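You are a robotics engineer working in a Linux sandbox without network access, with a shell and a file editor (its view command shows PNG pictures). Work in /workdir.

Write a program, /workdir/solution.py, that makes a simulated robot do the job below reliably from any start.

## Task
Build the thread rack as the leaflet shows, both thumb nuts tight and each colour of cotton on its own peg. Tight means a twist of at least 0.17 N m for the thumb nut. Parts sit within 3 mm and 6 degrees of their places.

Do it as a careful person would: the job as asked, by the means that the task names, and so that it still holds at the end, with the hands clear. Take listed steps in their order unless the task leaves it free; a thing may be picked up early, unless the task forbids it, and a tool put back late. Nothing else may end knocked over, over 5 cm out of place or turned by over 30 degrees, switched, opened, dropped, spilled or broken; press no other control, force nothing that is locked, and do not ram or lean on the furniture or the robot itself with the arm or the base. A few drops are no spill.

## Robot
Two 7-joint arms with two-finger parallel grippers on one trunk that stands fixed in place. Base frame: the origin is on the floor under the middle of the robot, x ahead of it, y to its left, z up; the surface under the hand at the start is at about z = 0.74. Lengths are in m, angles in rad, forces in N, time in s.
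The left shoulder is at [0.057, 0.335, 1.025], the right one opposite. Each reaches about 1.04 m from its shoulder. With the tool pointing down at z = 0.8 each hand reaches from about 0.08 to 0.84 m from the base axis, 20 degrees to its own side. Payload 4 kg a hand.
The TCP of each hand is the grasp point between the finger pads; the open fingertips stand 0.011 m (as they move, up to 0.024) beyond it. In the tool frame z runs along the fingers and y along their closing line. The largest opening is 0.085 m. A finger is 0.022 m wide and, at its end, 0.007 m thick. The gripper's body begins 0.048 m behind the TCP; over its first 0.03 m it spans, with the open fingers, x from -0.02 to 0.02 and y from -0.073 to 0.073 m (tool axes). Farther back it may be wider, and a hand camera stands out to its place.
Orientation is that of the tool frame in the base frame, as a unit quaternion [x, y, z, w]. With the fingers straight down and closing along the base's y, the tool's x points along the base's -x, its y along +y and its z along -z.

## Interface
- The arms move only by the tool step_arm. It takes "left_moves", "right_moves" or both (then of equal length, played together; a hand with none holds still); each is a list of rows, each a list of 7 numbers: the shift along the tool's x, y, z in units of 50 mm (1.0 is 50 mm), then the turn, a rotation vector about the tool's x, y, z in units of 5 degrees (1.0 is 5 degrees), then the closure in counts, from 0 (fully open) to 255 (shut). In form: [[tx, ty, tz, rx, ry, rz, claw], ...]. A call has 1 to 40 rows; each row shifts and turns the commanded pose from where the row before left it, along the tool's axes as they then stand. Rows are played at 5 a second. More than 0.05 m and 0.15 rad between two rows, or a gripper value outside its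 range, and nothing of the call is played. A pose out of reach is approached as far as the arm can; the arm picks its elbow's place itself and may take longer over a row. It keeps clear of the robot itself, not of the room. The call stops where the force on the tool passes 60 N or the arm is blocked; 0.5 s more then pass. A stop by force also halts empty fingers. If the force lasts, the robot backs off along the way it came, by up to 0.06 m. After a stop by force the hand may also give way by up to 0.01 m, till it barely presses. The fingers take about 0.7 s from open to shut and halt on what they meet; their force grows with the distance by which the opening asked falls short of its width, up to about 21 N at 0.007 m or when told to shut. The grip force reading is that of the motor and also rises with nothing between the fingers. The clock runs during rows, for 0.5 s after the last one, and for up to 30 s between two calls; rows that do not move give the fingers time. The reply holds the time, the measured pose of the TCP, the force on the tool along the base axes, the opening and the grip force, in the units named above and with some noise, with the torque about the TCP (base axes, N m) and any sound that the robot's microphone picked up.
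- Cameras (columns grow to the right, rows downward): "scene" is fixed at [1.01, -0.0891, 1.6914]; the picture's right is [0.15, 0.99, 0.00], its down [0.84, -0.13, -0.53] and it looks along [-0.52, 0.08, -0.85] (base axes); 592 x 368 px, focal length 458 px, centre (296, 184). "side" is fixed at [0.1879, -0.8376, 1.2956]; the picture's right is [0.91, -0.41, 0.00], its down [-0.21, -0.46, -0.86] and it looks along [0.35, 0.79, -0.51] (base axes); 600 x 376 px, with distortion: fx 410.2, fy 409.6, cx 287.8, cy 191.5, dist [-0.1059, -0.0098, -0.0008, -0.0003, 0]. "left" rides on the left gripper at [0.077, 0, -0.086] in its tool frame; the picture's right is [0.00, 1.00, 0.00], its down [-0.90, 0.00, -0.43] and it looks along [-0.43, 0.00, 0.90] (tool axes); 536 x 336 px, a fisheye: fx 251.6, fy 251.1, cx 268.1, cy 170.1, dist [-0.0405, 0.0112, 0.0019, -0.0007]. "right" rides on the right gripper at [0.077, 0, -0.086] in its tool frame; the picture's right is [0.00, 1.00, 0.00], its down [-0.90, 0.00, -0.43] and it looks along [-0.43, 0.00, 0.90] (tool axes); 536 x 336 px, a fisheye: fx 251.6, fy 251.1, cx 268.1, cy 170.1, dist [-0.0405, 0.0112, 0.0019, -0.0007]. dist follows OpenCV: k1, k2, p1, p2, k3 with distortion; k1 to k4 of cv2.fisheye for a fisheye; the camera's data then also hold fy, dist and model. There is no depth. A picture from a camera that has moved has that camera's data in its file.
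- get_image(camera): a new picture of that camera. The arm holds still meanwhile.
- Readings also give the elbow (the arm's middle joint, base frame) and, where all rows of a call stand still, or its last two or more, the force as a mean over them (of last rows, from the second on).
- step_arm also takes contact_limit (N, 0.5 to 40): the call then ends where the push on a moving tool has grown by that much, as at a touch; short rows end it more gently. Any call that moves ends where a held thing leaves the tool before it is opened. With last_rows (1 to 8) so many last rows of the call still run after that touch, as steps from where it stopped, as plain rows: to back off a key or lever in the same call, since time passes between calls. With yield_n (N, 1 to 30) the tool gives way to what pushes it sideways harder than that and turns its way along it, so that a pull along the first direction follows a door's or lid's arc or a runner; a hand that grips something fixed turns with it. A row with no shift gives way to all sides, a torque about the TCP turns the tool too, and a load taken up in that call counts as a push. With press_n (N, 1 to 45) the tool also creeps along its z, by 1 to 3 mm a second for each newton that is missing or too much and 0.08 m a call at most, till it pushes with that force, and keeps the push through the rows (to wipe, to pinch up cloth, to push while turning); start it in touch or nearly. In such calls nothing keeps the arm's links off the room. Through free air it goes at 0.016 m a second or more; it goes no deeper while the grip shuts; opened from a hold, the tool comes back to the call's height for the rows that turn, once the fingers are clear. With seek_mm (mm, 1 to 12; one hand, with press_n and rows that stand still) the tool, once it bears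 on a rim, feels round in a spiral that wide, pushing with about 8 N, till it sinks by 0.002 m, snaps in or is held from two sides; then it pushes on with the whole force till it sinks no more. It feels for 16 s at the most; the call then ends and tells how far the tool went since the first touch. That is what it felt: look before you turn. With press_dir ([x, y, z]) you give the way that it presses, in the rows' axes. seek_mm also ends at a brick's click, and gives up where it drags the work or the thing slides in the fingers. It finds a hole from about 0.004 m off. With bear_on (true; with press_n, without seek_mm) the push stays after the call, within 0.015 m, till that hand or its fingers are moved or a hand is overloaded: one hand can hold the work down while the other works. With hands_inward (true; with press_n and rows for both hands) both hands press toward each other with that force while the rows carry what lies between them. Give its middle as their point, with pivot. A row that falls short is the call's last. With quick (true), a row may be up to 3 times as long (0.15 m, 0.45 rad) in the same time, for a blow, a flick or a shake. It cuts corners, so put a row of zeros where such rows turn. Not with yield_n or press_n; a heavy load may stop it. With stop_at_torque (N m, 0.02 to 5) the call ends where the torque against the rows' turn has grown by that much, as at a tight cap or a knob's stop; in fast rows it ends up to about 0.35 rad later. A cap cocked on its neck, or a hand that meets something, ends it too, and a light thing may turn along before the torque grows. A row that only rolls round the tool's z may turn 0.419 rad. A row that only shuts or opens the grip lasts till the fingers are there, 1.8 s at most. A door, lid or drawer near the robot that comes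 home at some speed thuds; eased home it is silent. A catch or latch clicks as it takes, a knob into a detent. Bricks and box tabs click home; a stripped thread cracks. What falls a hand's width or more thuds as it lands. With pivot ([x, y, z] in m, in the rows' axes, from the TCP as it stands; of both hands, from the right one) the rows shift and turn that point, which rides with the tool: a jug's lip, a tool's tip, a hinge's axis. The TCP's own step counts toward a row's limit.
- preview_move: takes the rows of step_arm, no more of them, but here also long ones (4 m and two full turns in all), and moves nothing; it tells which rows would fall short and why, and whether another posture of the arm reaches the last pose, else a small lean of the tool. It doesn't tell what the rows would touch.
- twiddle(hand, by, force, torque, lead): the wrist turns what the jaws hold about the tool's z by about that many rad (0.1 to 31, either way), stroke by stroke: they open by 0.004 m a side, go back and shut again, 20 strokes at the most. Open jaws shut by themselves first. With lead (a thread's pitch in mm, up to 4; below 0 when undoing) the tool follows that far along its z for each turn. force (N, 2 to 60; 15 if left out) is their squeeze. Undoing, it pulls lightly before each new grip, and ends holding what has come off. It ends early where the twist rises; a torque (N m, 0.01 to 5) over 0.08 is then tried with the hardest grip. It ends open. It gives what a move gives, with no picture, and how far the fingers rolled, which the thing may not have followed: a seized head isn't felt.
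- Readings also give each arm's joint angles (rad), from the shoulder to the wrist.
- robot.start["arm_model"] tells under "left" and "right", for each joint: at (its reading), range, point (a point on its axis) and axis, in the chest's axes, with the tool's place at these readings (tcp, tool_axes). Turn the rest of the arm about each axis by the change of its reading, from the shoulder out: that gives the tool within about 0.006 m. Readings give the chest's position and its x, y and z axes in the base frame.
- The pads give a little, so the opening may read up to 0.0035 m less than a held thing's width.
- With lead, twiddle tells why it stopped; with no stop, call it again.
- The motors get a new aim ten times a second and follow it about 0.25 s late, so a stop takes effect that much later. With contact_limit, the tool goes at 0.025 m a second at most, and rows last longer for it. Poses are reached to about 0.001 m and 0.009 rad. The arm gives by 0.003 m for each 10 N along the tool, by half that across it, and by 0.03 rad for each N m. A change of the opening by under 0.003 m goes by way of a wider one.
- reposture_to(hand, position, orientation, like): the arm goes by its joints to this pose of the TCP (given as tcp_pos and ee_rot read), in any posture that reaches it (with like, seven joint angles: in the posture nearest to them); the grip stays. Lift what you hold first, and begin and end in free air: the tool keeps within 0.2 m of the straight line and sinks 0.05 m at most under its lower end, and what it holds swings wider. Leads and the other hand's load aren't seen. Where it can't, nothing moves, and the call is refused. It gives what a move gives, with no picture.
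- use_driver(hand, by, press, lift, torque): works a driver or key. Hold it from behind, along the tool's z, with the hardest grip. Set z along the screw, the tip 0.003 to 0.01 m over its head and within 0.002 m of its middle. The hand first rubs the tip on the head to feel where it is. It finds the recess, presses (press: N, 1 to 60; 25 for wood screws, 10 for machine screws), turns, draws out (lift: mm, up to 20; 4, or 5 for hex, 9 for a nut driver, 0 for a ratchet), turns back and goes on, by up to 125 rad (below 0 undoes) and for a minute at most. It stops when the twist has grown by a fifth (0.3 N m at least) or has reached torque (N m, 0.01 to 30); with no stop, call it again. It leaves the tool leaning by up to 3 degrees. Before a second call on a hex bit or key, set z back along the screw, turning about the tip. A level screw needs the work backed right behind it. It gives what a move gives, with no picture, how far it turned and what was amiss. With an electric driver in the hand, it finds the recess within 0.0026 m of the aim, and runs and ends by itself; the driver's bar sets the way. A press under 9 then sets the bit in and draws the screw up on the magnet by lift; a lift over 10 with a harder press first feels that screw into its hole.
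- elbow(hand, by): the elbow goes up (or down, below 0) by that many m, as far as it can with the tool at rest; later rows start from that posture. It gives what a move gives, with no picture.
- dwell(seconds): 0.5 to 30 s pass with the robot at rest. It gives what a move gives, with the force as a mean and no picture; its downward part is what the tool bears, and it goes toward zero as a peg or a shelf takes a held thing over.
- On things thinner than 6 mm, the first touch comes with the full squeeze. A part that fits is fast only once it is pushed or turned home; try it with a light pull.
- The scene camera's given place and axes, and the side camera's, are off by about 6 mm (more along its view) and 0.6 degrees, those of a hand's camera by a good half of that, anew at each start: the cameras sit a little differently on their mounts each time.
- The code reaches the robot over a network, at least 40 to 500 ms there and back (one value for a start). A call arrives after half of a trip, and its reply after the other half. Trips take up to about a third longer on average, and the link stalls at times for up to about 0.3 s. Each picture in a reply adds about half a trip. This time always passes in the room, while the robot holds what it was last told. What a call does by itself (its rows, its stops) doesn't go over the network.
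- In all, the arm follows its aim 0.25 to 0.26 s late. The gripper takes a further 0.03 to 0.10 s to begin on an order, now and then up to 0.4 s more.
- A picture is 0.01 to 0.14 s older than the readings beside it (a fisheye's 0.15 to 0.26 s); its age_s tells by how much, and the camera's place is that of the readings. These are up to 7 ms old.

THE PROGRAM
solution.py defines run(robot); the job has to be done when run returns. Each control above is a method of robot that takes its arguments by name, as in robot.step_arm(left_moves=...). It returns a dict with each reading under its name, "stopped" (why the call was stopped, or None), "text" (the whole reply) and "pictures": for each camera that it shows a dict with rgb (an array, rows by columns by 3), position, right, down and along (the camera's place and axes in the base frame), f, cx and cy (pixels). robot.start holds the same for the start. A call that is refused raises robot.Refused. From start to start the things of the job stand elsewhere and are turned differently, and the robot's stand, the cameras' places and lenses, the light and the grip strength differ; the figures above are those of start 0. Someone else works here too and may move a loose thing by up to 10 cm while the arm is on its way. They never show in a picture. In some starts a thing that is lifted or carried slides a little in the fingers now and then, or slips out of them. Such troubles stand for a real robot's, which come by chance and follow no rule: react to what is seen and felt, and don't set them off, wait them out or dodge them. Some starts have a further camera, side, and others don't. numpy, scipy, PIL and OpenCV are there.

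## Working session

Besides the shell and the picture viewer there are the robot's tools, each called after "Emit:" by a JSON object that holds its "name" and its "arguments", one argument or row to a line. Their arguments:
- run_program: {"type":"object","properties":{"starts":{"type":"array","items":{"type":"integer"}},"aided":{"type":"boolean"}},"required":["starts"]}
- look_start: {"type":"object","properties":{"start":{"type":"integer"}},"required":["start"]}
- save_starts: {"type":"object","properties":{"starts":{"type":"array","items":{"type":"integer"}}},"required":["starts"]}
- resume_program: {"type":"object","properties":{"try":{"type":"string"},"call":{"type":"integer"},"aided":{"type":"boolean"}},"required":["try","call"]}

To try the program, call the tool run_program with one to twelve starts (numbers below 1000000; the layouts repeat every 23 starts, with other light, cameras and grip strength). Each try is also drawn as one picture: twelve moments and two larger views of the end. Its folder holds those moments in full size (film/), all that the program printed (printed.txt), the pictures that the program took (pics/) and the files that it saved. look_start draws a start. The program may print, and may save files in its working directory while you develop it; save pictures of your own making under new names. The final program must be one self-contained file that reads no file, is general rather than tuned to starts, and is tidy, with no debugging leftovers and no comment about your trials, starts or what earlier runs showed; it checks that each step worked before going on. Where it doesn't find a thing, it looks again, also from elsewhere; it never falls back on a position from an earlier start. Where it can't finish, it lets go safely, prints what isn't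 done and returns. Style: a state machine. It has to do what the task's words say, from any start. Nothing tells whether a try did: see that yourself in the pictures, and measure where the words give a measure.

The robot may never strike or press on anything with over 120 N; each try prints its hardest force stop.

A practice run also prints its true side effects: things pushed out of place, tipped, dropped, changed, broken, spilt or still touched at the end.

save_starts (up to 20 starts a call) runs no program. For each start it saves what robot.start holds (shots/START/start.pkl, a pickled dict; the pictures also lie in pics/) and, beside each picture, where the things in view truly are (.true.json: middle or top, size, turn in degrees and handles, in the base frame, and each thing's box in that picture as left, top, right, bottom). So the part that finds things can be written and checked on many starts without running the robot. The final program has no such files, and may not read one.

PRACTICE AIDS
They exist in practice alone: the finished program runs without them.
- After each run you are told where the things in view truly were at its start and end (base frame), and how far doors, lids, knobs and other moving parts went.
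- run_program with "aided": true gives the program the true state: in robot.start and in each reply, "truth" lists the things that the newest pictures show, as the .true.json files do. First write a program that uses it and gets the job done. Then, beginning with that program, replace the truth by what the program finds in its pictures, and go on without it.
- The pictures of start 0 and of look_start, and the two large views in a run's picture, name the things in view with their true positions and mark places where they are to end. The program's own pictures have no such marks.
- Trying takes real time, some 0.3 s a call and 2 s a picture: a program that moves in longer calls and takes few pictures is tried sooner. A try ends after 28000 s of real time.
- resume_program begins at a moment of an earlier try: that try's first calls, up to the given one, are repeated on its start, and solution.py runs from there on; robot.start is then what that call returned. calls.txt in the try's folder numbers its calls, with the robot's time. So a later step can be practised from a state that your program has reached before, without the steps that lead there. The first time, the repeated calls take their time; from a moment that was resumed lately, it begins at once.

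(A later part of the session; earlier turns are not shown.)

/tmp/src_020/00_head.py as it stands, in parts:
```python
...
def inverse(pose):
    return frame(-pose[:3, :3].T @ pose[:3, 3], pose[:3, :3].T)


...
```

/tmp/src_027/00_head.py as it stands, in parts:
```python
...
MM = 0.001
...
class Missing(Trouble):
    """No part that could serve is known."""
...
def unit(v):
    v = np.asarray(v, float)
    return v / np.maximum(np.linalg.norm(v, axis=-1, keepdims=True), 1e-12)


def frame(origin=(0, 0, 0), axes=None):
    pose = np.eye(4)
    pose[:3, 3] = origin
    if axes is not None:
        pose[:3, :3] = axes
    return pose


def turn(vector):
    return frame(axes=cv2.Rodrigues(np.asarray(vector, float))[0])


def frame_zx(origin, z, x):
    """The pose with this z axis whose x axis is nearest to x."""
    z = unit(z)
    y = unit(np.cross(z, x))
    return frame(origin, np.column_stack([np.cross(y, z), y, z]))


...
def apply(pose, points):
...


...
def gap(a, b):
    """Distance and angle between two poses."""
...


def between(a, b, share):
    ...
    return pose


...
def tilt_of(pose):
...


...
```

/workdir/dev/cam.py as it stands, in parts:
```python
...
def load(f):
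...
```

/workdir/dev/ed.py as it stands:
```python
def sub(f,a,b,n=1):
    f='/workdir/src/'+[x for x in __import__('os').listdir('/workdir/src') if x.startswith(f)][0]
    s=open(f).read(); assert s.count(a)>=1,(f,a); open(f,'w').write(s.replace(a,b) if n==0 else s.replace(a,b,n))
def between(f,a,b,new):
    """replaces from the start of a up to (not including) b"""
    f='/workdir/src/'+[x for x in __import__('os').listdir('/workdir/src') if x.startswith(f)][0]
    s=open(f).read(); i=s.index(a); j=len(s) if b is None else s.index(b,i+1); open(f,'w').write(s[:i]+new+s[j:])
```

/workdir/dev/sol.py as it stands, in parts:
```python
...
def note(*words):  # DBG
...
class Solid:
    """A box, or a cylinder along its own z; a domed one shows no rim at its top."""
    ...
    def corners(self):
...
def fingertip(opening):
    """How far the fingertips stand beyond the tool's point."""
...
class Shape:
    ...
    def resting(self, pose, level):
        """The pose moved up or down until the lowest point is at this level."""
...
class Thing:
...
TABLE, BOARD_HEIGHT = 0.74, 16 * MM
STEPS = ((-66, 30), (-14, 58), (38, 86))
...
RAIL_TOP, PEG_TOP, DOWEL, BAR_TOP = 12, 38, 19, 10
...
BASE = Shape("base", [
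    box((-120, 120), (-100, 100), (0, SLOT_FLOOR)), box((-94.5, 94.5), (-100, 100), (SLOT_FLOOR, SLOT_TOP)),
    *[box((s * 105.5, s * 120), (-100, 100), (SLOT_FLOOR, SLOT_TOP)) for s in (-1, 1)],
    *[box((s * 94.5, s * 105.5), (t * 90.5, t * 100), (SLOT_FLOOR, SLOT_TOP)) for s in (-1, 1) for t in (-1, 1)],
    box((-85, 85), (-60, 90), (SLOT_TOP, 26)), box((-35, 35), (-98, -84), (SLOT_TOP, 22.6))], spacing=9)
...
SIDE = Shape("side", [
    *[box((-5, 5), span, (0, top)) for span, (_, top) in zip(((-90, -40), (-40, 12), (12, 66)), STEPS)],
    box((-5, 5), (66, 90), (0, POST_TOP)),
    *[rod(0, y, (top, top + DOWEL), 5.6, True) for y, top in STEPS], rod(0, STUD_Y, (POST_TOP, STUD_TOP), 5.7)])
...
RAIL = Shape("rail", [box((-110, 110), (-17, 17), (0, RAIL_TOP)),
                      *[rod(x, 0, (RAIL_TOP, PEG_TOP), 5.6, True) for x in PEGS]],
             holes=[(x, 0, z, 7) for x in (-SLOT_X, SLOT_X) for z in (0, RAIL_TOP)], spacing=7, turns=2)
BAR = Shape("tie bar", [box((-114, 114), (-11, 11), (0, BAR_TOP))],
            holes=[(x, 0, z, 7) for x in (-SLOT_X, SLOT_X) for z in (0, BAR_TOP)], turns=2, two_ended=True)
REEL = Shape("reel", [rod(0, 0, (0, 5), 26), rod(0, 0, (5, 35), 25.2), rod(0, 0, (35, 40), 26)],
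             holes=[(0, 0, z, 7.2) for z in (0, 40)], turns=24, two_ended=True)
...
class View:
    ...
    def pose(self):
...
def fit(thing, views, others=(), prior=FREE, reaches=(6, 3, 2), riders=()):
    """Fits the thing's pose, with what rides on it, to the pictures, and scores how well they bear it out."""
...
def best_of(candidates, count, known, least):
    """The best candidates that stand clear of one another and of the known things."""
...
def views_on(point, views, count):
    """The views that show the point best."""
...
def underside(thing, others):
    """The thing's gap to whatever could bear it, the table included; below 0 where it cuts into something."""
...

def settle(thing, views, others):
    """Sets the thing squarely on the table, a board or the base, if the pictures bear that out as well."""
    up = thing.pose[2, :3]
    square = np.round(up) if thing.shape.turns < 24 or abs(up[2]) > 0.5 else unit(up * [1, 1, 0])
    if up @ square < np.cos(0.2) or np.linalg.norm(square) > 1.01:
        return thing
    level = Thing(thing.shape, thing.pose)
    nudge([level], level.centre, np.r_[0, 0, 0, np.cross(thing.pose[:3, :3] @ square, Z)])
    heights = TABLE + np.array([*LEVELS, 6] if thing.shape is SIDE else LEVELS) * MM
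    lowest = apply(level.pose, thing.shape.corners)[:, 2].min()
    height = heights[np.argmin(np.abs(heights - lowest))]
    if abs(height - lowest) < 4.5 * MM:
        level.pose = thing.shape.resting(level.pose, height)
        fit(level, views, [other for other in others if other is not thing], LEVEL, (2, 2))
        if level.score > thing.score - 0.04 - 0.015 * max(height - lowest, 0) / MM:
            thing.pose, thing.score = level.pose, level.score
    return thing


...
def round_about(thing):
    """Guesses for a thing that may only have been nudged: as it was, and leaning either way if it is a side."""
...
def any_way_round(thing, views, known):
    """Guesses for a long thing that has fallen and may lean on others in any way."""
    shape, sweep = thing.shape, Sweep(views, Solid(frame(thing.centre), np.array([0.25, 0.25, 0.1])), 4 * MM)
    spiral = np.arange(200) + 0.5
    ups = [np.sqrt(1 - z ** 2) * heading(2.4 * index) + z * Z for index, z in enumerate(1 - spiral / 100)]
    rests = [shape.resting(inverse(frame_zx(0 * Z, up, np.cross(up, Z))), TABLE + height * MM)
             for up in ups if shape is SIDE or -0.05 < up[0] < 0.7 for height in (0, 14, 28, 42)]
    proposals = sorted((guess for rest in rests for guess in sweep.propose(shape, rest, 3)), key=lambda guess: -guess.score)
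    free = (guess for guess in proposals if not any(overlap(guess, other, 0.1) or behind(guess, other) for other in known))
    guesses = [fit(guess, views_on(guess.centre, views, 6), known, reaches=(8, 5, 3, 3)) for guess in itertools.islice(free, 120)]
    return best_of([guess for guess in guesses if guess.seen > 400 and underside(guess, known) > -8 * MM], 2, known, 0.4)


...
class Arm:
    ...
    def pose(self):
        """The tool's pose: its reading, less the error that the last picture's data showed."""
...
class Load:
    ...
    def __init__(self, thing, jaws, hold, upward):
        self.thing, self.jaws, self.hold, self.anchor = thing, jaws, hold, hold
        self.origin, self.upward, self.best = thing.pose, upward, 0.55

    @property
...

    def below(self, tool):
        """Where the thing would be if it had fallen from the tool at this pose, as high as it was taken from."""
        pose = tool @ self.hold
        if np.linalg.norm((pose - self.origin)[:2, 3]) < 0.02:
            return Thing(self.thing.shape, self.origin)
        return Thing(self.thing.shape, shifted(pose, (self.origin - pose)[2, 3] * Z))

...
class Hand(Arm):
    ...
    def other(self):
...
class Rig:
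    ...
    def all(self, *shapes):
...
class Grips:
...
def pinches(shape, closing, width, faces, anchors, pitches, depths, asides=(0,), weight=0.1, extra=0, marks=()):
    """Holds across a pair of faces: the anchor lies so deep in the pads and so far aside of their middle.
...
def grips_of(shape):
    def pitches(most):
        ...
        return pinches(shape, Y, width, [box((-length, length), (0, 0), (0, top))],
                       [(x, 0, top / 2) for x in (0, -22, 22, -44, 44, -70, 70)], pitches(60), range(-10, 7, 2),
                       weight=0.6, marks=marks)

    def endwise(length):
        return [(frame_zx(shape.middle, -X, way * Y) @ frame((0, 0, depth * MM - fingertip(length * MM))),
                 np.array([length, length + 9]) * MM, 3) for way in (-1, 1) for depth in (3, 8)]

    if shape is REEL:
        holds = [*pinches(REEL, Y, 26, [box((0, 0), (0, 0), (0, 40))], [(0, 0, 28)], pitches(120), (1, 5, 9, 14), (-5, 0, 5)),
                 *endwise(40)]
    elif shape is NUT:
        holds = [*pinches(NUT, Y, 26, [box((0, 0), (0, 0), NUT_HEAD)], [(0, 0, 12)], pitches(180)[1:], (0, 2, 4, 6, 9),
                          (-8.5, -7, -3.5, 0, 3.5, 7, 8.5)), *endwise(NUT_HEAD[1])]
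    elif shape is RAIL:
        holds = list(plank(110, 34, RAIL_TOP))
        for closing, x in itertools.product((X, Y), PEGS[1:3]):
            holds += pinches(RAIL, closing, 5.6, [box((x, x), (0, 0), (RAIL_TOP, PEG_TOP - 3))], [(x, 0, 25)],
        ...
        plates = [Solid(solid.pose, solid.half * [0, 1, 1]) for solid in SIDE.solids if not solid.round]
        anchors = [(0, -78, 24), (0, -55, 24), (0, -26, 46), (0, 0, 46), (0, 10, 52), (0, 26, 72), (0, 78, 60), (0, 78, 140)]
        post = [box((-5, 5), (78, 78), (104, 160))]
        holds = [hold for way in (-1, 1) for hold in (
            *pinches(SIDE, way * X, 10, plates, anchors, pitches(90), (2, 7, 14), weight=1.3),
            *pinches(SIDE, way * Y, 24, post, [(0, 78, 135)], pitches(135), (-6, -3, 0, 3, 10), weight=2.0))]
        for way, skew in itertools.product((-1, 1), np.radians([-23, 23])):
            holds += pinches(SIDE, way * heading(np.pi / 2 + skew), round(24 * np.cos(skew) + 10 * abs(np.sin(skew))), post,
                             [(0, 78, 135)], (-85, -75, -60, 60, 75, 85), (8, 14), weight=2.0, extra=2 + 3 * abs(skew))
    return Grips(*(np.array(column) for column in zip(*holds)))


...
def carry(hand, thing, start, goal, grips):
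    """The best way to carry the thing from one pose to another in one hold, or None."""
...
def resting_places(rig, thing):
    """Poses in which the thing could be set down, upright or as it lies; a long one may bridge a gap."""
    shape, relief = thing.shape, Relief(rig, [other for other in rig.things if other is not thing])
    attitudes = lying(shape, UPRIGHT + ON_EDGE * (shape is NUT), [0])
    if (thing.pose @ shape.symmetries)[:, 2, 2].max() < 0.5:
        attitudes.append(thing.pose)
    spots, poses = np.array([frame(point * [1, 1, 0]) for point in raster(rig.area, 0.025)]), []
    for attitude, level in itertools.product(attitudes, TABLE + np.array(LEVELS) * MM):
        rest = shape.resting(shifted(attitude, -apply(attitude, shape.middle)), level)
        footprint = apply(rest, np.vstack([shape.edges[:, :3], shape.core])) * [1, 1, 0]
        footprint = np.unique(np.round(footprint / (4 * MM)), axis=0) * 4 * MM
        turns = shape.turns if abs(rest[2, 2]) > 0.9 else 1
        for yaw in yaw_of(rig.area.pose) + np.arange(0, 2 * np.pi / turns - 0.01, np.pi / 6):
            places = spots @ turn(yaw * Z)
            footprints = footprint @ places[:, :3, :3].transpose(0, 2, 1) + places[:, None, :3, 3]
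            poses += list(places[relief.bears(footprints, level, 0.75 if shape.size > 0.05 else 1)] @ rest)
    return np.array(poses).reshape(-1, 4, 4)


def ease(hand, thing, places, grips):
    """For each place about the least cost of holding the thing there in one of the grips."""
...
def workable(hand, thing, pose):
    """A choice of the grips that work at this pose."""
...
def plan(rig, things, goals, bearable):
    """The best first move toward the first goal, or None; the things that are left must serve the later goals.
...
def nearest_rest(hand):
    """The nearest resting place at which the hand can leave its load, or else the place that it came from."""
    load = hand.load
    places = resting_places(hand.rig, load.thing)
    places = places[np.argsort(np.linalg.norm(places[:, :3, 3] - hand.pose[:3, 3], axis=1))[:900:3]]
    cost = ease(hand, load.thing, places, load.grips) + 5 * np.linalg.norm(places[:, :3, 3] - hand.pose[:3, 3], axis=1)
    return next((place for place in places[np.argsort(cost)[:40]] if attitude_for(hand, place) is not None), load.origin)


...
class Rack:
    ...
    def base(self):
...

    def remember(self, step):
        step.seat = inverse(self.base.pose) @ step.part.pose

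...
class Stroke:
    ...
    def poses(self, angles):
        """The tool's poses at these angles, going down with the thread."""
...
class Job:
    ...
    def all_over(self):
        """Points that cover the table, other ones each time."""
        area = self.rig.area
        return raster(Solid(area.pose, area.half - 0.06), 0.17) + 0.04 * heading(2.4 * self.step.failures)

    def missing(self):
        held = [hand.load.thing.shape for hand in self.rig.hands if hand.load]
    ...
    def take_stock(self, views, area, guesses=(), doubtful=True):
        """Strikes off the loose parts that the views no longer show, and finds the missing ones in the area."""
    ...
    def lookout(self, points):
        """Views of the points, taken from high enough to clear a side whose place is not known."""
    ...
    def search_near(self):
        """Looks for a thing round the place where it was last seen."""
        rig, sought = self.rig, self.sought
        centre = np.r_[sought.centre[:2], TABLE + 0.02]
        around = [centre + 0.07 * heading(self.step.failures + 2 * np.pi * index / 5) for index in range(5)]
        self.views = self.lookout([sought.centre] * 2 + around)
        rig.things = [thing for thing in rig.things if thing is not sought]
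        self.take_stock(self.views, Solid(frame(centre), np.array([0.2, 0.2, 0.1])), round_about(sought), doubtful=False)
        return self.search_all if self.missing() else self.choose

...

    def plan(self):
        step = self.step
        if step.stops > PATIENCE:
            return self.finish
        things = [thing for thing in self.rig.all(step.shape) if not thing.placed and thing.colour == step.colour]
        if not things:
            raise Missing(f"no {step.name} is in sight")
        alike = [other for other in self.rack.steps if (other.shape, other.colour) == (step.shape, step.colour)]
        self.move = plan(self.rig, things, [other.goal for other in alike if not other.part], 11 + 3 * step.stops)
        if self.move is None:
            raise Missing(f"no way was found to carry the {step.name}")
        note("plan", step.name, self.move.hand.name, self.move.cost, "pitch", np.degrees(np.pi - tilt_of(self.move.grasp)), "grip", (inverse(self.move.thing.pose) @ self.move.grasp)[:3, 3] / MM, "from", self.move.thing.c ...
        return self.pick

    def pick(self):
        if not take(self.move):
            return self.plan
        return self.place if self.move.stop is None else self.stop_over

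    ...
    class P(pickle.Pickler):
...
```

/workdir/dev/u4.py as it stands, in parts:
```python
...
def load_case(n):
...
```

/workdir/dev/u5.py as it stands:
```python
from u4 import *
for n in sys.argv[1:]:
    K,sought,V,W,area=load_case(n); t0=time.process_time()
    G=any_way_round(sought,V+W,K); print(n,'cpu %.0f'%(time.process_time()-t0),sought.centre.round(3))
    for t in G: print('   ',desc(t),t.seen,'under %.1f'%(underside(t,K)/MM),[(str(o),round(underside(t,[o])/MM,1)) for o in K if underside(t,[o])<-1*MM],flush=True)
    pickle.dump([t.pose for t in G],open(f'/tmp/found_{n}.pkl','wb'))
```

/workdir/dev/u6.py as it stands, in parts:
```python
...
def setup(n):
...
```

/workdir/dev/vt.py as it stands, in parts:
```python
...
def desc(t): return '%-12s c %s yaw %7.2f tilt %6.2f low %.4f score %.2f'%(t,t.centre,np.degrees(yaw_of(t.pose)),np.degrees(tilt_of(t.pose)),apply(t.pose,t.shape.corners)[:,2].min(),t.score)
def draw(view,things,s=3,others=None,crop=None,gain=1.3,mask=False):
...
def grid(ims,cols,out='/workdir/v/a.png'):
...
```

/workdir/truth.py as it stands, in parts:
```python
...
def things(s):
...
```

```bash
cd /workdir/dev; cat > e30.py <<'EOF'
from ed import *
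sub('60_','''    if shape is REEL:
        holds = [*pinches(REEL''','''    def edgewise(y, top):
        return [(frame_zx(np.array([0, y, top / 2]) * MM, way * X, sense * Y) @ turn(np.radians(pitch) * Y)
                 @ frame((0, 0, depth * MM - fingertip(top * MM))), np.array([top, top + 9]) * MM, 12 - y / 20 - depth / 2)
                for way, sense, pitch in itertools.product((-1, 1), (-1, 1), pitches(45))
                for depth in np.array([3, 6]) - 11 * abs(np.sin(np.radians(pitch)))]

    if shape is REEL:
        holds = [*pinches(REEL''')
sub('60_','''(8, 14), weight=2.0, extra=2 + 3 * abs(skew))
''','''(8, 14), weight=2.0, extra=2 + 3 * abs(skew))
        holds += edgewise(-30, STEPS[1][1])
''')
sub('60_','''        attitudes.append(thing.pose)
''','''        attitudes.append(squared(thing))
''')
between('34_','def settle(thing','    heights = TABLE','''def squared(thing):
    """The nearest pose in which the thing would lie squarely on something level."""
    up = thing.pose[2, :3]
    square = np.round(up / np.abs(up).max() * 0.5001) if thing.shape.turns < 24 or abs(up[2]) > 0.7 else up * [1, 1, 0]
    axis = np.cross(thing.pose[:3, :3] @ unit(square), Z)
    return frame(thing.centre) @ turn(np.arcsin(np.linalg.norm(axis)) * unit(axis)) @ frame(-thing.centre) @ thing.pose


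def settle(thing, views, others):
    """Sets the thing squarely on the table, a board or the base, if the pictures bear that out as well."""
    level = Thing(thing.shape, squared(thing))
    if gap(level.pose, thing.pose)[1] > 0.2:
        return thing
''')
sub('34_','''np.round(up / np.abs(up).max() * 0.5001) if''','''up * (np.arange(3) == np.abs(up).argmax()) if''')
sub('34_','''    return best_of([guess for guess in guesses if guess.seen > 400 and underside(guess, known) > -8 * MM], 2, known, 0.4)
''','''    guesses = [guess for guess in guesses if guess.seen > 400 and underside(guess, known) > -8 * MM]
    if shape is RAIL:
        flip = frame(RAIL_TOP * MM * Z) @ turn(np.pi * X)
        guesses += [fit(Thing(RAIL, guess.pose @ flip), views_on(guess.centre, views, 6), known, reaches=(3, 3))
                    for guess in best_of(guesses, 1, known, 0.4)]
    return best_of(guesses, 1, known, 0.52)
''')
sub('34_','''    """Guesses for a long thing that has fallen and may lean on others in any way."""''','''    """Finds a long thing near its last place that has fallen and may lean on others in any way."""''')
sub('80_','''        area = self.rig.area
        self.take_stock(self.views + self.lookout(self.all_over()), Solid(area.pose, area.half + 0.1), round_about(self.sought))
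        self.views = []
''','''        rig, sought = self.rig, self.sought
        views, self.views = self.views + self.lookout(self.all_over()), []
        if sought.shape in (SIDE, RAIL, BAR) and sought.shape in self.missing():
            rig.things += any_way_round(sought, views, rig.things)
            note("any way", [(round(t.score, 2), (t.centre / MM).astype(int).tolist(), int(np.degrees(tilt_of(t.pose)))) for t in rig.things[-1:]])  # DBG
        self.take_stock(views, Solid(rig.area.pose, rig.area.half + 0.1), round_about(sought))
''')
sub('80_','''        self.move = plan(self.rig, things, [other.goal for other in alike if not other.part], 11 + 3 * step.stops)
''','''        goals, bearable = [other.goal for other in alike if not other.part], 11 + 3 * step.stops
        in_the_way = [thing for thing in things if step.failures and len(things) > 1 and self.rack.carries(thing)]
        self.move = plan(self.rig, in_the_way or things, goals, bearable) or in_the_way and plan(self.rig, things, goals, bearable)
''')
sub('80_','''        if self.move is None:
            raise Missing(f"no way''','''        if not self.move:
            raise Missing(f"no way''')
sub('70_','''    def remember(self, step):''','''    def carries(self, thing):
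        """Whether some of a loose thing lies over the base."""
        points = apply(inverse(self.base.pose) @ thing.pose, thing.shape.corners)
        return np.all(np.abs(points[:, :2]) < BASE.corners[:, :2].max(axis=0), axis=1).any()

    def remember(self, step):''')
EOF
python3 e30.py; cd ..; python3 build.py --log --nosol; grep -n -A6 "^def unit\|^def gap" src/00_head.py; cd dev; timeout 400 python3 u6.py 1_side 9_side 8_side 10_side 17_side 2>&1 | cut -c1-200
```

```text
40:def unit(v):
41-    v = np.asarray(v, float)
42-    return v / np.maximum(np.linalg.norm(v, axis=-1, keepdims=True), 1e-12)
43-
44-
45-def frame(origin=(0, 0, 0), axes=None):
46-    pose = np.eye(4)
--
80:def gap(a, b):
81-    """Distance and angle between two poses."""
82-    cosine = (np.trace(a[:3, :3].T @ b[:3, :3]) - 1) / 2
83-    return np.linalg.norm(a[:3, 3] - b[:3, 3]), np.arccos(np.clip(cosine, -1, 1))
84-
85-
86-def between(a, b, share):
1_side side         c [ 0.6886 -0.0248  0.8234] yaw -121.37 tilt  90.08 low 0.7660 score 0.00
   near [('base', 0), ('slotted board', 22), ('side', -1)]
    left reach 34 free 2 [20.]
    right reach 17 free 0 []
   -> None cpu 2
9_side side         c [ 0.6488 -0.0255  0.7714] yaw -130.79 tilt  83.89 low 0.7543 score 0.00
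   near [('base', 1), ('slotted board', 10), ('rail', -6)]
    left reach 26 free 11 [12.7]
    right reach 45 free 38 [4.]
   -> ('right', np.float64(7.9), (array([0.653, 0.011, 0.766]), 0), 21, array([ 21.,  78., 129.]), array([0.024, 0.033])) cpu 2
8_side side         c [ 0.6326 -0.7688  0.7474] yaw   -0.37 tilt 100.40 low 0.7391 score 0.72
   near [('leaflet', 0), ('slotted board', 0)]
    left reach 0 free 0 []
    right reach 17 free 14 [6.3]
   -> None cpu 1
10_side side         c [ 0.5941 -0.2723  0.7729] yaw    3.04 tilt  90.37 low 0.7400 score 0.71
   near [('leaflet', 22), ('base', 0), ('board', 8), ('green reel', 25)]
    left reach 44 free 0 []
    right reach 39 free 10 [11.1]
   -> None cpu 1
17_side side         c [ 0.6243 -0.6111  0.8298] yaw -140.02 tilt  90.17 low 0.7395 score 0.00
   near [('leaflet', 8), ('slotted board', 29)]
    left reach 0 free 0 []
    right reach 56 free 46 [1.8]
   -> ('right', np.float64(4.3), (array([ 0.417, -0.417,  0.856]), 90), 15, array([-0., -7., 57.]), array([0.01 , 0.024])) cpu 2
```

```bash
cd /workdir/dev; cat > u7.py <<'EOF'
from u6 import *
for n in sys.argv[1:]:
    job,rig,t=setup(n); P=resting_places(rig,t); tl=np.array([round(np.degrees(tilt_of(p))) for p in P]); print(n,{a:int((tl==a).sum()) for a in set(tl.tolist())}, 'as lies',apply(squared(t),t.shape.corners)[:,2].ptp() if 0 else np.ptp(apply(squared(t),t.shape.corners)[:,2]))
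    for h in rig.hands:
        g=workable(h,t,t.pose)
        if not len(g.costs): continue
        print('  ',h.name,[((p[:3,3]/MM).round().tolist(),round(c,1)) for p,c in zip(g.poses[:4],g.costs[:4])],len(workable(h,t,job.step.goal).costs))
        for a in set(tl.tolist()):
            Q=P[tl==a][::max(1,int((tl==a).sum())//200)]; e=ease(h,t,Q,g); print('     tilt',a,len(Q),'finite',np.isfinite(e).sum(),np.sort(e)[:3].round(1),[bool(carry(h,t,t.pose,q,g)) for q in Q[np.argsort(e)[:4]]])
EOF
timeout 400 python3 u7.py 1_side 8_side 10_side 2>&1 | cut -c1-250; grep -n -A28 "^def fingertip" ../src/10_solids.py | head -70
```

```text
1_side {0: 140} as lies 0.010000000000000009
   left [([-19.0, -19.0, 29.0], np.float64(14.8)), ([-19.0, -19.0, 29.0], np.float64(14.8))] 116
     tilt 0 140 finite 0 [inf inf inf] [False, False, False, False]
8_side {0: 236} as lies 0.010000000000000009
   right [([18.0, 78.0, 124.0], np.float64(3.6)), ([17.0, 78.0, 118.0], np.float64(4.3)), ([16.0, -26.0, 29.0], np.float64(11.9)), ([16.0, -26.0, 29.0], np.float64(11.9))] 150
     tilt 0 236 finite 0 [inf inf inf] [False, False, False, False]
10_side {0: 185} as lies 0.010000000000000009
   right [([13.0, -30.0, 29.0], np.float64(10.5)), ([16.0, -34.0, 29.0], np.float64(11.9)), ([16.0, -30.0, 29.0], np.float64(12.0)), ([16.0, -26.0, 29.0], np.float64(11.9))] 148
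     tilt 0 185 finite 0 [inf inf inf] [False, False, False, False]
112:def fingertip(opening):
113-    """How far the fingertips stand beyond the tool's point."""
114-    return np.sqrt(0.05715 ** 2 - (opening / 2 - 0.0049) ** 2) - 0.0324
115-
116-
117-def finger_solids(opening):
118-    half, tip = opening / 2 / MM, fingertip(opening) / MM
119-    knuckle = (58 + 0.1 * half, -64 - 0.55 * half)
120-    finger = [box((-11, 11), (half, half + 7.5), (tip - 38, tip)),
121-              box((-14, 14), (half, half + 14), (tip - 50, tip - 36)),
122-              strut((half + 8, tip - 47), (half + 24, tip - 51), 28, 14),
123-              strut((half + 24, tip - 51), knuckle, 24, 14),
124-              strut((half + 8, tip - 47), (13, -78), 39, 14)]
125-    return finger + [solid.moved(turn(np.pi * Z)) for solid in finger]
126-
127-
128-PALM = [box((-16, 16), (-40, 40), (-100, -58))]
129-HOUSING = [rod(0, 0, (-300, -95), 78), box((-56, -30), (-20, 20), (-120, -84)),
130-           box((65, 100), (-15, 15), (-114, -82)), box((35, 80), (-45, 45), (-170, -128))]
131-
132-
133-@functools.lru_cache(maxsize=None)
134-def hand_balls(millimetres):
135-    """Balls for the hand at this opening, with more to spare the farther they are from the fingertips."""
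136-    balls = np.vstack([solid.balls() for solid in finger_solids(millimetres * MM) + PALM + HOUSING])
137-    balls[:, 3] += np.clip(-0.06 * balls[:, 2], 0, 5 * MM)
138-    return balls
139-
```

```bash
cd /workdir/dev; cat > e31.py <<'EOF'
from ed import *
sub('60_','''        turns = shape.turns if abs(rest[2, 2]) > 0.9 else 1
''','''        turns, share = (shape.turns, 0.75) if abs(rest[2, 2]) > 0.9 else (1, 0.6)
''')
sub('60_','level, 0.75 if shape.size > 0.05 else 1)','level, share if shape.size > 0.05 else 1)')
EOF
python3 e31.py; cd ..; python3 build.py --log --nosol; cd dev; timeout 400 python3 u7.py 1_side 8_side 10_side 2>&1 | cut -c1-150 | grep -v "^   [lr]"; cat > u8.py <<'EOF'
from u6 import *
# follows the plans, as if each worked
for n in sys.argv[1:]:
    job,rig,t=setup(n); print(n)
    for k in range(5):
        t0=time.process_time(); m=plan(rig,[t],[job.step.goal],11+3*k)
        print('   ->',m and (m.hand.name,round(float(m.cost),1),m.stop is not None and (apply(m.stop,t.shape.middle).round(3),round(np.degrees(tilt_of(m.stop)))),round(np.degrees(np.pi-tilt_of(m.grasp))),((inverse(m.thing.pose)@m.grasp)[:3,3]/MM).round(),m.jaws),'cpu %.0f'%(time.process_time()-t0),flush=True)
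        if not m or m.stop is None: break
        t.pose=m.stop
EOF
timeout 400 python3 u8.py 1_side 8_side 10_side 2>&1 | cut -c1-200
```

```text
1_side {0: 140, 90: 14} as lies 0.010000000000000009
     tilt 0 140 finite 0 [inf inf inf] [False, False, False, False]
     tilt 90 14 finite 11 [16. 16. 16.] [True, True, True, True]
8_side {0: 236, 90: 24} as lies 0.010000000000000009
     tilt 0 236 finite 0 [inf inf inf] [False, False, False, False]
     tilt 90 24 finite 22 [4.4 5.1 5.2] [True, True, True, True]
10_side {0: 185, 90: 77} as lies 0.010000000000000009
     tilt 0 185 finite 0 [inf inf inf] [False, False, False, False]
     tilt 90 77 finite 73 [12.1 12.8 12.8] [True, True, True, True]
1_side
   -> ('left', 26.4, (array([0.687, 0.137, 0.771]), 90), 66, array([-19., -19.,  29.]), array([0.058, 0.067])) cpu 3
   -> ('left', 4.6, False, 45, array([-10.,  78., 145.]), array([0.024, 0.033])) cpu 0
8_side
   -> ('right', 12.6, (array([ 0.456, -0.403,  0.771]), 90), 21, array([ 18.,  78., 124.]), array([0.024, 0.033])) cpu 1
   -> ('right', 5.6, False, 30, array([ 12.,  78., 142.]), array([0.024, 0.033])) cpu 0
10_side
   -> ('right', 19.2, (array([ 0.521, -0.311,  0.771]), 90), 18, array([ 13., -30.,  29.]), array([0.058, 0.067])) cpu 1
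   -> ('right', 5.9, False, 15, array([ 21.,  78., 141.]), array([0.024, 0.033])) cpu 0
```

```bash
cd /workdir; awk '$1>650' runs/027_start13/notes.txt | grep -E "==|TROUBLE|plan|lower|not there|afresh|shut|found" | cut -c1-170 | head -48; grep -A4 "plan top rail right 9.05" runs/027_start22/notes.txt | cut -c1-170; cd dev; python3 cl.py 027_start13 546 556 | cut -c1-210
```

```text
 667.9 c439 p153 TROUBLE the base is not where it was
 667.9 c439 p153 == search_base middle rail cpu 57
 689.2 c452 p157 == place middle rail cpu 58
 694.4 c456 p158 TROUBLE the base is not where it was
 694.4 c456 p158 == search_base middle rail cpu 58
 707.5 c467 p162 == place middle rail cpu 58
 715.5 c472 p163 TROUBLE the base is not where it was
 715.5 c472 p163 == search_base middle rail cpu 59
 728.4 c483 p167 TROUBLE the base is not where it was
 728.4 c483 p167 == search_base middle rail cpu 59
 742.9 c494 p171 == place middle rail cpu 60
 748.1 c498 p172 TROUBLE the base is not where it was
 748.1 c498 p172 == search_base middle rail cpu 60
 761.1 c509 p176 == place middle rail cpu 61
 769.2 c514 p177 TROUBLE the base is not where it was
 769.2 c514 p177 == search_base middle rail cpu 61
 782.2 c525 p181 == place middle rail cpu 62
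 790.4 c530 p182 TROUBLE the base is not where it was
 790.4 c530 p182 == search_base middle rail cpu 62
 803.2 c541 p186 == place middle rail cpu 63
 811.6 c546 p187 TROUBLE the base is not where it was
 811.6 c546 p187 == finish middle rail cpu 63
 816.3 c548 p187 not there right [-128.6  115.8  137.1  -53.    -1.1  -82.3] [ 0.4  1.2  0.2  0.  -0.1  2.   0.5]
 817.4 c549 p187 not there right [-127.6  112.6  132.2  -52.5   -0.8  -78.6] [ 0.3  1.2  0.2  0.  -0.1  2.   0.6]
 817.4 c549 p187 afresh right [ 0.3  1.2  0.2  0.  -0.1  2.   0.6]
 831.4 c553 p187 not there right [-159.9 -275.9  124.9  -20.9   13.2  -60. ] [-0.5  1.2 -0.5  0.2  0.1  2.   1.5]
 832.4 c554 p187 not there right [-155.9 -269.1  121.4  -20.5   12.7  -57.9] [-0.5  1.3 -0.5  0.1  0.1  2.1  1.5]
 503.4 c333 p114 plan top rail right 9.05 pitch 60.12 grip [22.  10.4 42.9] from [ 752.  -108.7  799.7] stop None
 503.4 c333 p114 == pick top rail cpu 39
 510.9 c337 p115 confirm rail 0.26 0.28 156 [-0.8  2.2  0.   0.   0.  -1.1]
 510.9 c337 p115 TROUBLE the rail is not where it was
 510.9 c337 p115 == search_near top rail cpu 40
546 pic right
547 step_arm right 10 {} t 814.6 [0.672, -0.1173, 0.9732] F [0.5, 0.6, -1.5] o 0.0339 q [0.51, 1.04, 0.29, 0.42, 0.02, 1.78, 0.07]  
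548 step_arm right 8 {} t 816.3 [0.676, -0.1399, 0.9584] F [0.7, -0.1, -1.4] o 0.0339 q [0.36, 1.23, 0.21, 0.04, -0.07, 2.05, 0.5]  
549 step_arm right 9 {} t 817.4 [0.677, -0.1431, 0.9535] F [0.1, -0.3, -1.3] o 0.0339 q [0.35, 1.23, 0.22, 0.04, -0.1, 2.05, 0.57]  
550 step_arm right 13 {} t 819.8 [0.5668, -0.1813, 1.1353] F [0.6, -0.3, -0.9] o 0.0339 q [0.42, 0.72, 0.28, 0.53, -0.07, 2.05, 0.64]  
551 reposture_to right 0 {} t 825.0 [0.1388, -0.6808, 1.2505] F [-0.2, 0.2, -0.4] o 0.0339 q [-1.34, 0.16, 0.01, 1.02, -0.0, 1.96, 0.01]  
552 step_arm right 19 {} t 829.6 [0.6174, -0.5572, 0.9633] F [0.4, 0.0, 0.1] o 0.0339 q [-0.61, 1.11, -0.49, 0.4, 0.12, 1.92, 1.37]  
553 step_arm right 11 {} t 831.4 [0.6447, -0.5316, 0.9462] F [-0.1, 0.1, 0.0] o 0.0339 q [-0.51, 1.24, -0.49, 0.16, 0.12, 2.04, 1.49]  
554 step_arm right 10 {} t 832.4 [0.6487, -0.5248, 0.9427] F [0.4, -0.3, -0.9] o 0.0339 q [-0.49, 1.26, -0.49, 0.11, 0.13, 2.07, 1.52]  
555 step_arm right 18 {} t 837.5 [0.183, -0.6909, 1.1239] F [-1.3, 0.5, -1.0] o 0.0339 q [-1.19, 0.18, 0.1, 1.41, -0.04, 1.58, 0.16]  
556 step_arm right 3 {} t 838.7 [0.1368, -0.6809, 1.1505] F [1.1, -0.3, -0.5] o 0.0339 q [-1.22, 0.1, 0.16, 1.41, -0.02, 1.62, 0.02]  
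```

```bash
cd /workdir/dev; cat > e32.py <<'EOF'
from ed import *
between('80_','''        alike = [other for other''','''    def pick(self):''','''        goals = [other.goal for other in self.rack.steps if (other.shape, other.colour) == (step.shape, step.colour) and not other.part]
        in_the_way = [thing for thing in things if step.failures and len(things) > 1 and self.rack.carries(thing)]
        for choice in filter(None, (in_the_way, things)):
            self.move = plan(self.rig, choice, goals, 11 + 3 * step.stops)
            if self.move:
                note("plan", step.name, self.move.hand.name, self.move.cost, "pitch", np.degrees(np.pi - tilt_of(self.move.grasp)), "grip", (inverse(self.move.thing.pose) @ self.move.grasp)[:3, 3] / MM, "from", self.move.thing.centre / MM, "stop", None if self.move.stop is None else self.move.stop[:3, 3] / MM)  # DBG
                return self.pick
        raise Missing(f"no way was found to carry the {step.name}")

''')
sub('80_','''    def plan(self):
''','''    def plan(self):
        """Chooses a part, a hand and a grasp; a part that has fallen on the rack is taken first."""
''')
sub('50_','''        self.origin, self.upward, self.best = thing.pose, upward, 0.55
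''','''        self.origin, self.grasp, self.upward, self.best = thing.pose, thing.pose @ inverse(hold), upward, 0.55
''')
sub('50_','''    def below(self, tool):''','''    def put_back(self):
        """Where the thing would rest, as it is held now, if the hand went back to where it took it."""
        shape = self.thing.shape
        return shape.resting(self.grasp @ self.hold, apply(self.origin, shape.corners)[:, 2].min())

    def below(self, tool):''')
sub('70_','is not None), load.origin)','is not None), load.put_back())')
EOF
python3 e32.py; cd ..; python3 build.py dev/t30.py --log --cap=1800 --real=3000 --skip=reel,nut --patience=5; python3 dev/lint.py | grep -v "unused local" | head; cd dev; (timeout 200 python3 u5.py 13_rail 22_rail 2>&1 | cut -c1-160 & cd /tmp/dryrun; timeout 200 python3 /workdir/dev/dry.py 4 2>&1 | tail -3 | cut -c1-200; wait)
```

```text
UNDEFINED run RESUME
UNDEFINED run SKIP
UNDEFINED call CAP
UNDEFINED call REAL
unused _run
unused persistent_id
unused persistent_load
attrs? []
4 t 1150 cpu 48
   The rack is built and both thumb nuts are tight.
13_rail cpu 32 [ 0.709 -0.12   0.775]
    rail         c [ 0.7176 -0.1192  0.7967] yaw  132.16 tilt 148.15 low 0.7634 score 0.64 677 under -0.2 []
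22_rail cpu 29 [ 0.753 -0.062  0.767]
    rail         c [ 0.7514 -0.1082  0.8014] yaw  141.50 tilt  88.95 low 0.7552 score 0.63 435 under -2.6 [('side', np.float64(-2.6))]
```

```bash
cd /workdir/dev; cat > u9.py <<'EOF'
from u4 import *
ims=[]
for n in ('13_rail','16_rail','22_rail'):
    K,sought,V,W,area=load_case(n); p=pickle.load(open(f'/tmp/found_{n}.pkl','rb'))[0]
    for q in (p,p@frame(RAIL_TOP*MM*Z)@turn(np.pi*X)):
        t=Thing(RAIL,q); views=views_on(t.centre,V+W,6); fit(t,views,K,reaches=(3,3)); print(n,desc(t),t.seen,round(underside(t,K)/MM,1))
        if n=='13_rail': ims+=[draw(v,[t],210/110,K,crop=(t.centre,110)) for v in views[:3]]
grid(ims,3)
EOF
python3 u9.py
```

```text
13_rail rail         c [ 0.7176 -0.1192  0.7967] yaw  132.16 tilt 148.15 low 0.7634 score 0.64 677 -0.2
13_rail rail         c [ 0.7116 -0.1316  0.8183] yaw  132.14 tilt  32.31 low 0.7685 score 0.64 1018 -0.0
16_rail rail         c [ 0.8014 -0.0639  0.798 ] yaw  132.51 tilt  12.39 low 0.7559 score 0.84 962 -0.1
16_rail rail         c [ 0.7975 -0.0599  0.7725] yaw  132.50 tilt 167.64 low 0.7392 score 0.78 613 -3.8
22_rail rail         c [ 0.7513 -0.1082  0.8016] yaw  141.50 tilt  88.96 low 0.7553 score 0.63 435 -2.5
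22_rail rail         c [ 0.7667 -0.0875  0.8023] yaw  141.44 tilt  91.50 low 0.7563 score 0.49 669 -5.0
```

View /workdir/v/a.png

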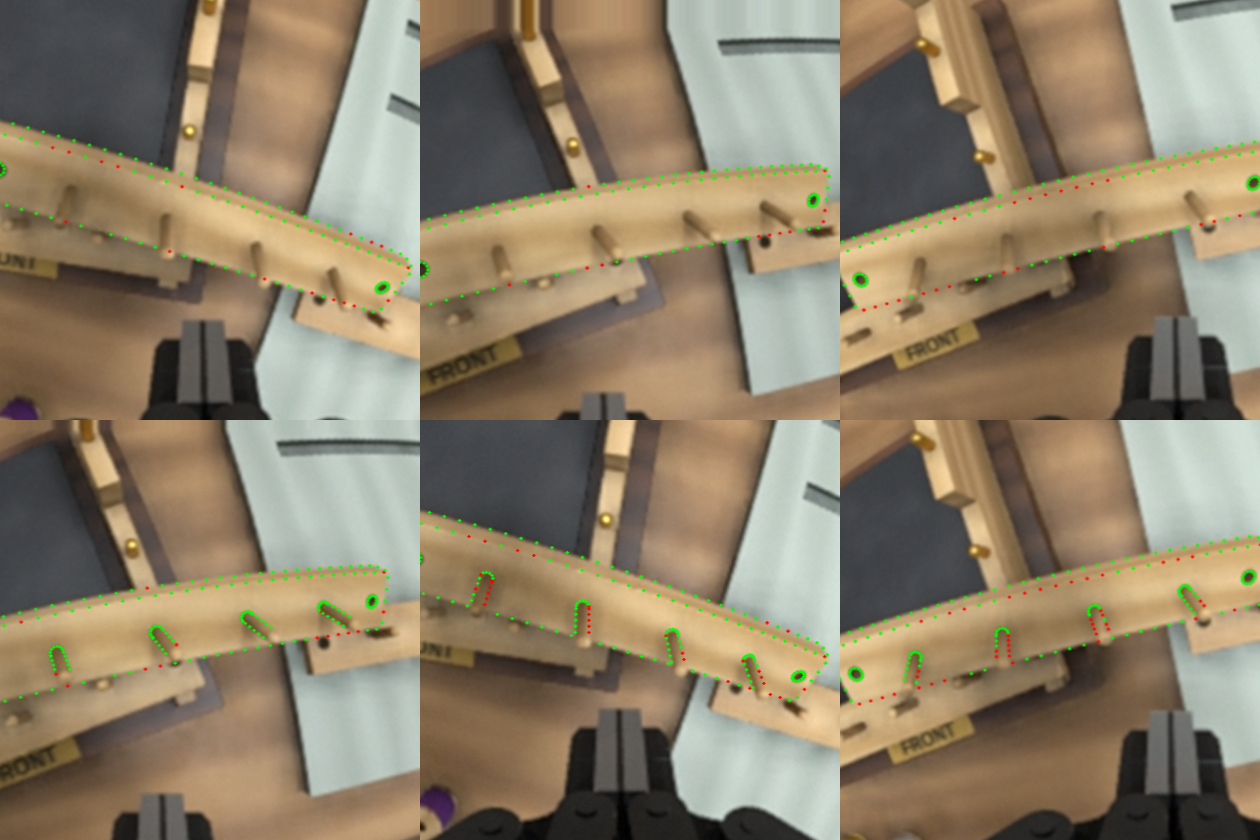

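```bash
cd /workdir; wc -l src/*; cat build.py | head -80
```

```text
   117 src/00_head.py
     7 src/01_dbg.py
   139 src/10_solids.py
   169 src/20_parts.py
   202 src/30_vision.py
    99 src/32_search.py
    85 src/33_colours.py
   217 src/34_finding.py
   211 src/40_arm.py
   300 src/50_motion.py
   308 src/60_grasps.py
    79 src/65_steps.py
   433 src/70_handling.py
   373 src/80_job.py
  2739 total
import sys,glob,re,pickle
# build.py [test file] [--log] [--nosol] [--resume=RUN:CALL:STATE] : concatenates src into solution.py
args=[a for a in sys.argv[1:] if not a.startswith('--')]
full=''.join(open(f).read() for f in sorted(glob.glob('/workdir/src/*.py')))
wrap=open('/workdir/dev/logwrap.py').read()
open('/workdir/dev/sol.py','w').write(full+wrap)
src=full if '--log' in sys.argv else ''.join(l for l in full.splitlines(True) if not l.rstrip().endswith('# DBG'))
for a in args: src+='\n'+open(a).read()
opt=dict(a[2:].split('=',1) for a in sys.argv if a.startswith('--') and '=' in a)
if '--log' in sys.argv: src+=wrap+'\nCAP,REAL,SKIP=%s,%s,%r\n'%(opt.get('cap',2600),opt.get('real',4500),[k for k in opt.get('skip','').split(',') if k])+('PATIENCE=%s\n'%opt['patience'] if 'patience' in opt else '')
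for a in sys.argv:
    if a.startswith('--resume='):
        run,call,state=a[9:].split(':'); f=open(glob.glob(f'/workdir/runs/{run}*/states.pkl')[0],'rb')
        while True:
            c,s,n,b=pickle.load(f)
            if c==int(call) and s==state: break
        src+=f'\nRESUME={(s,b)!r}\n'
if '--nosol' not in sys.argv: open('/workdir/solution.py','w').write(src.rstrip('\n')+'\n')
compile(src,'solution.py','exec')
```

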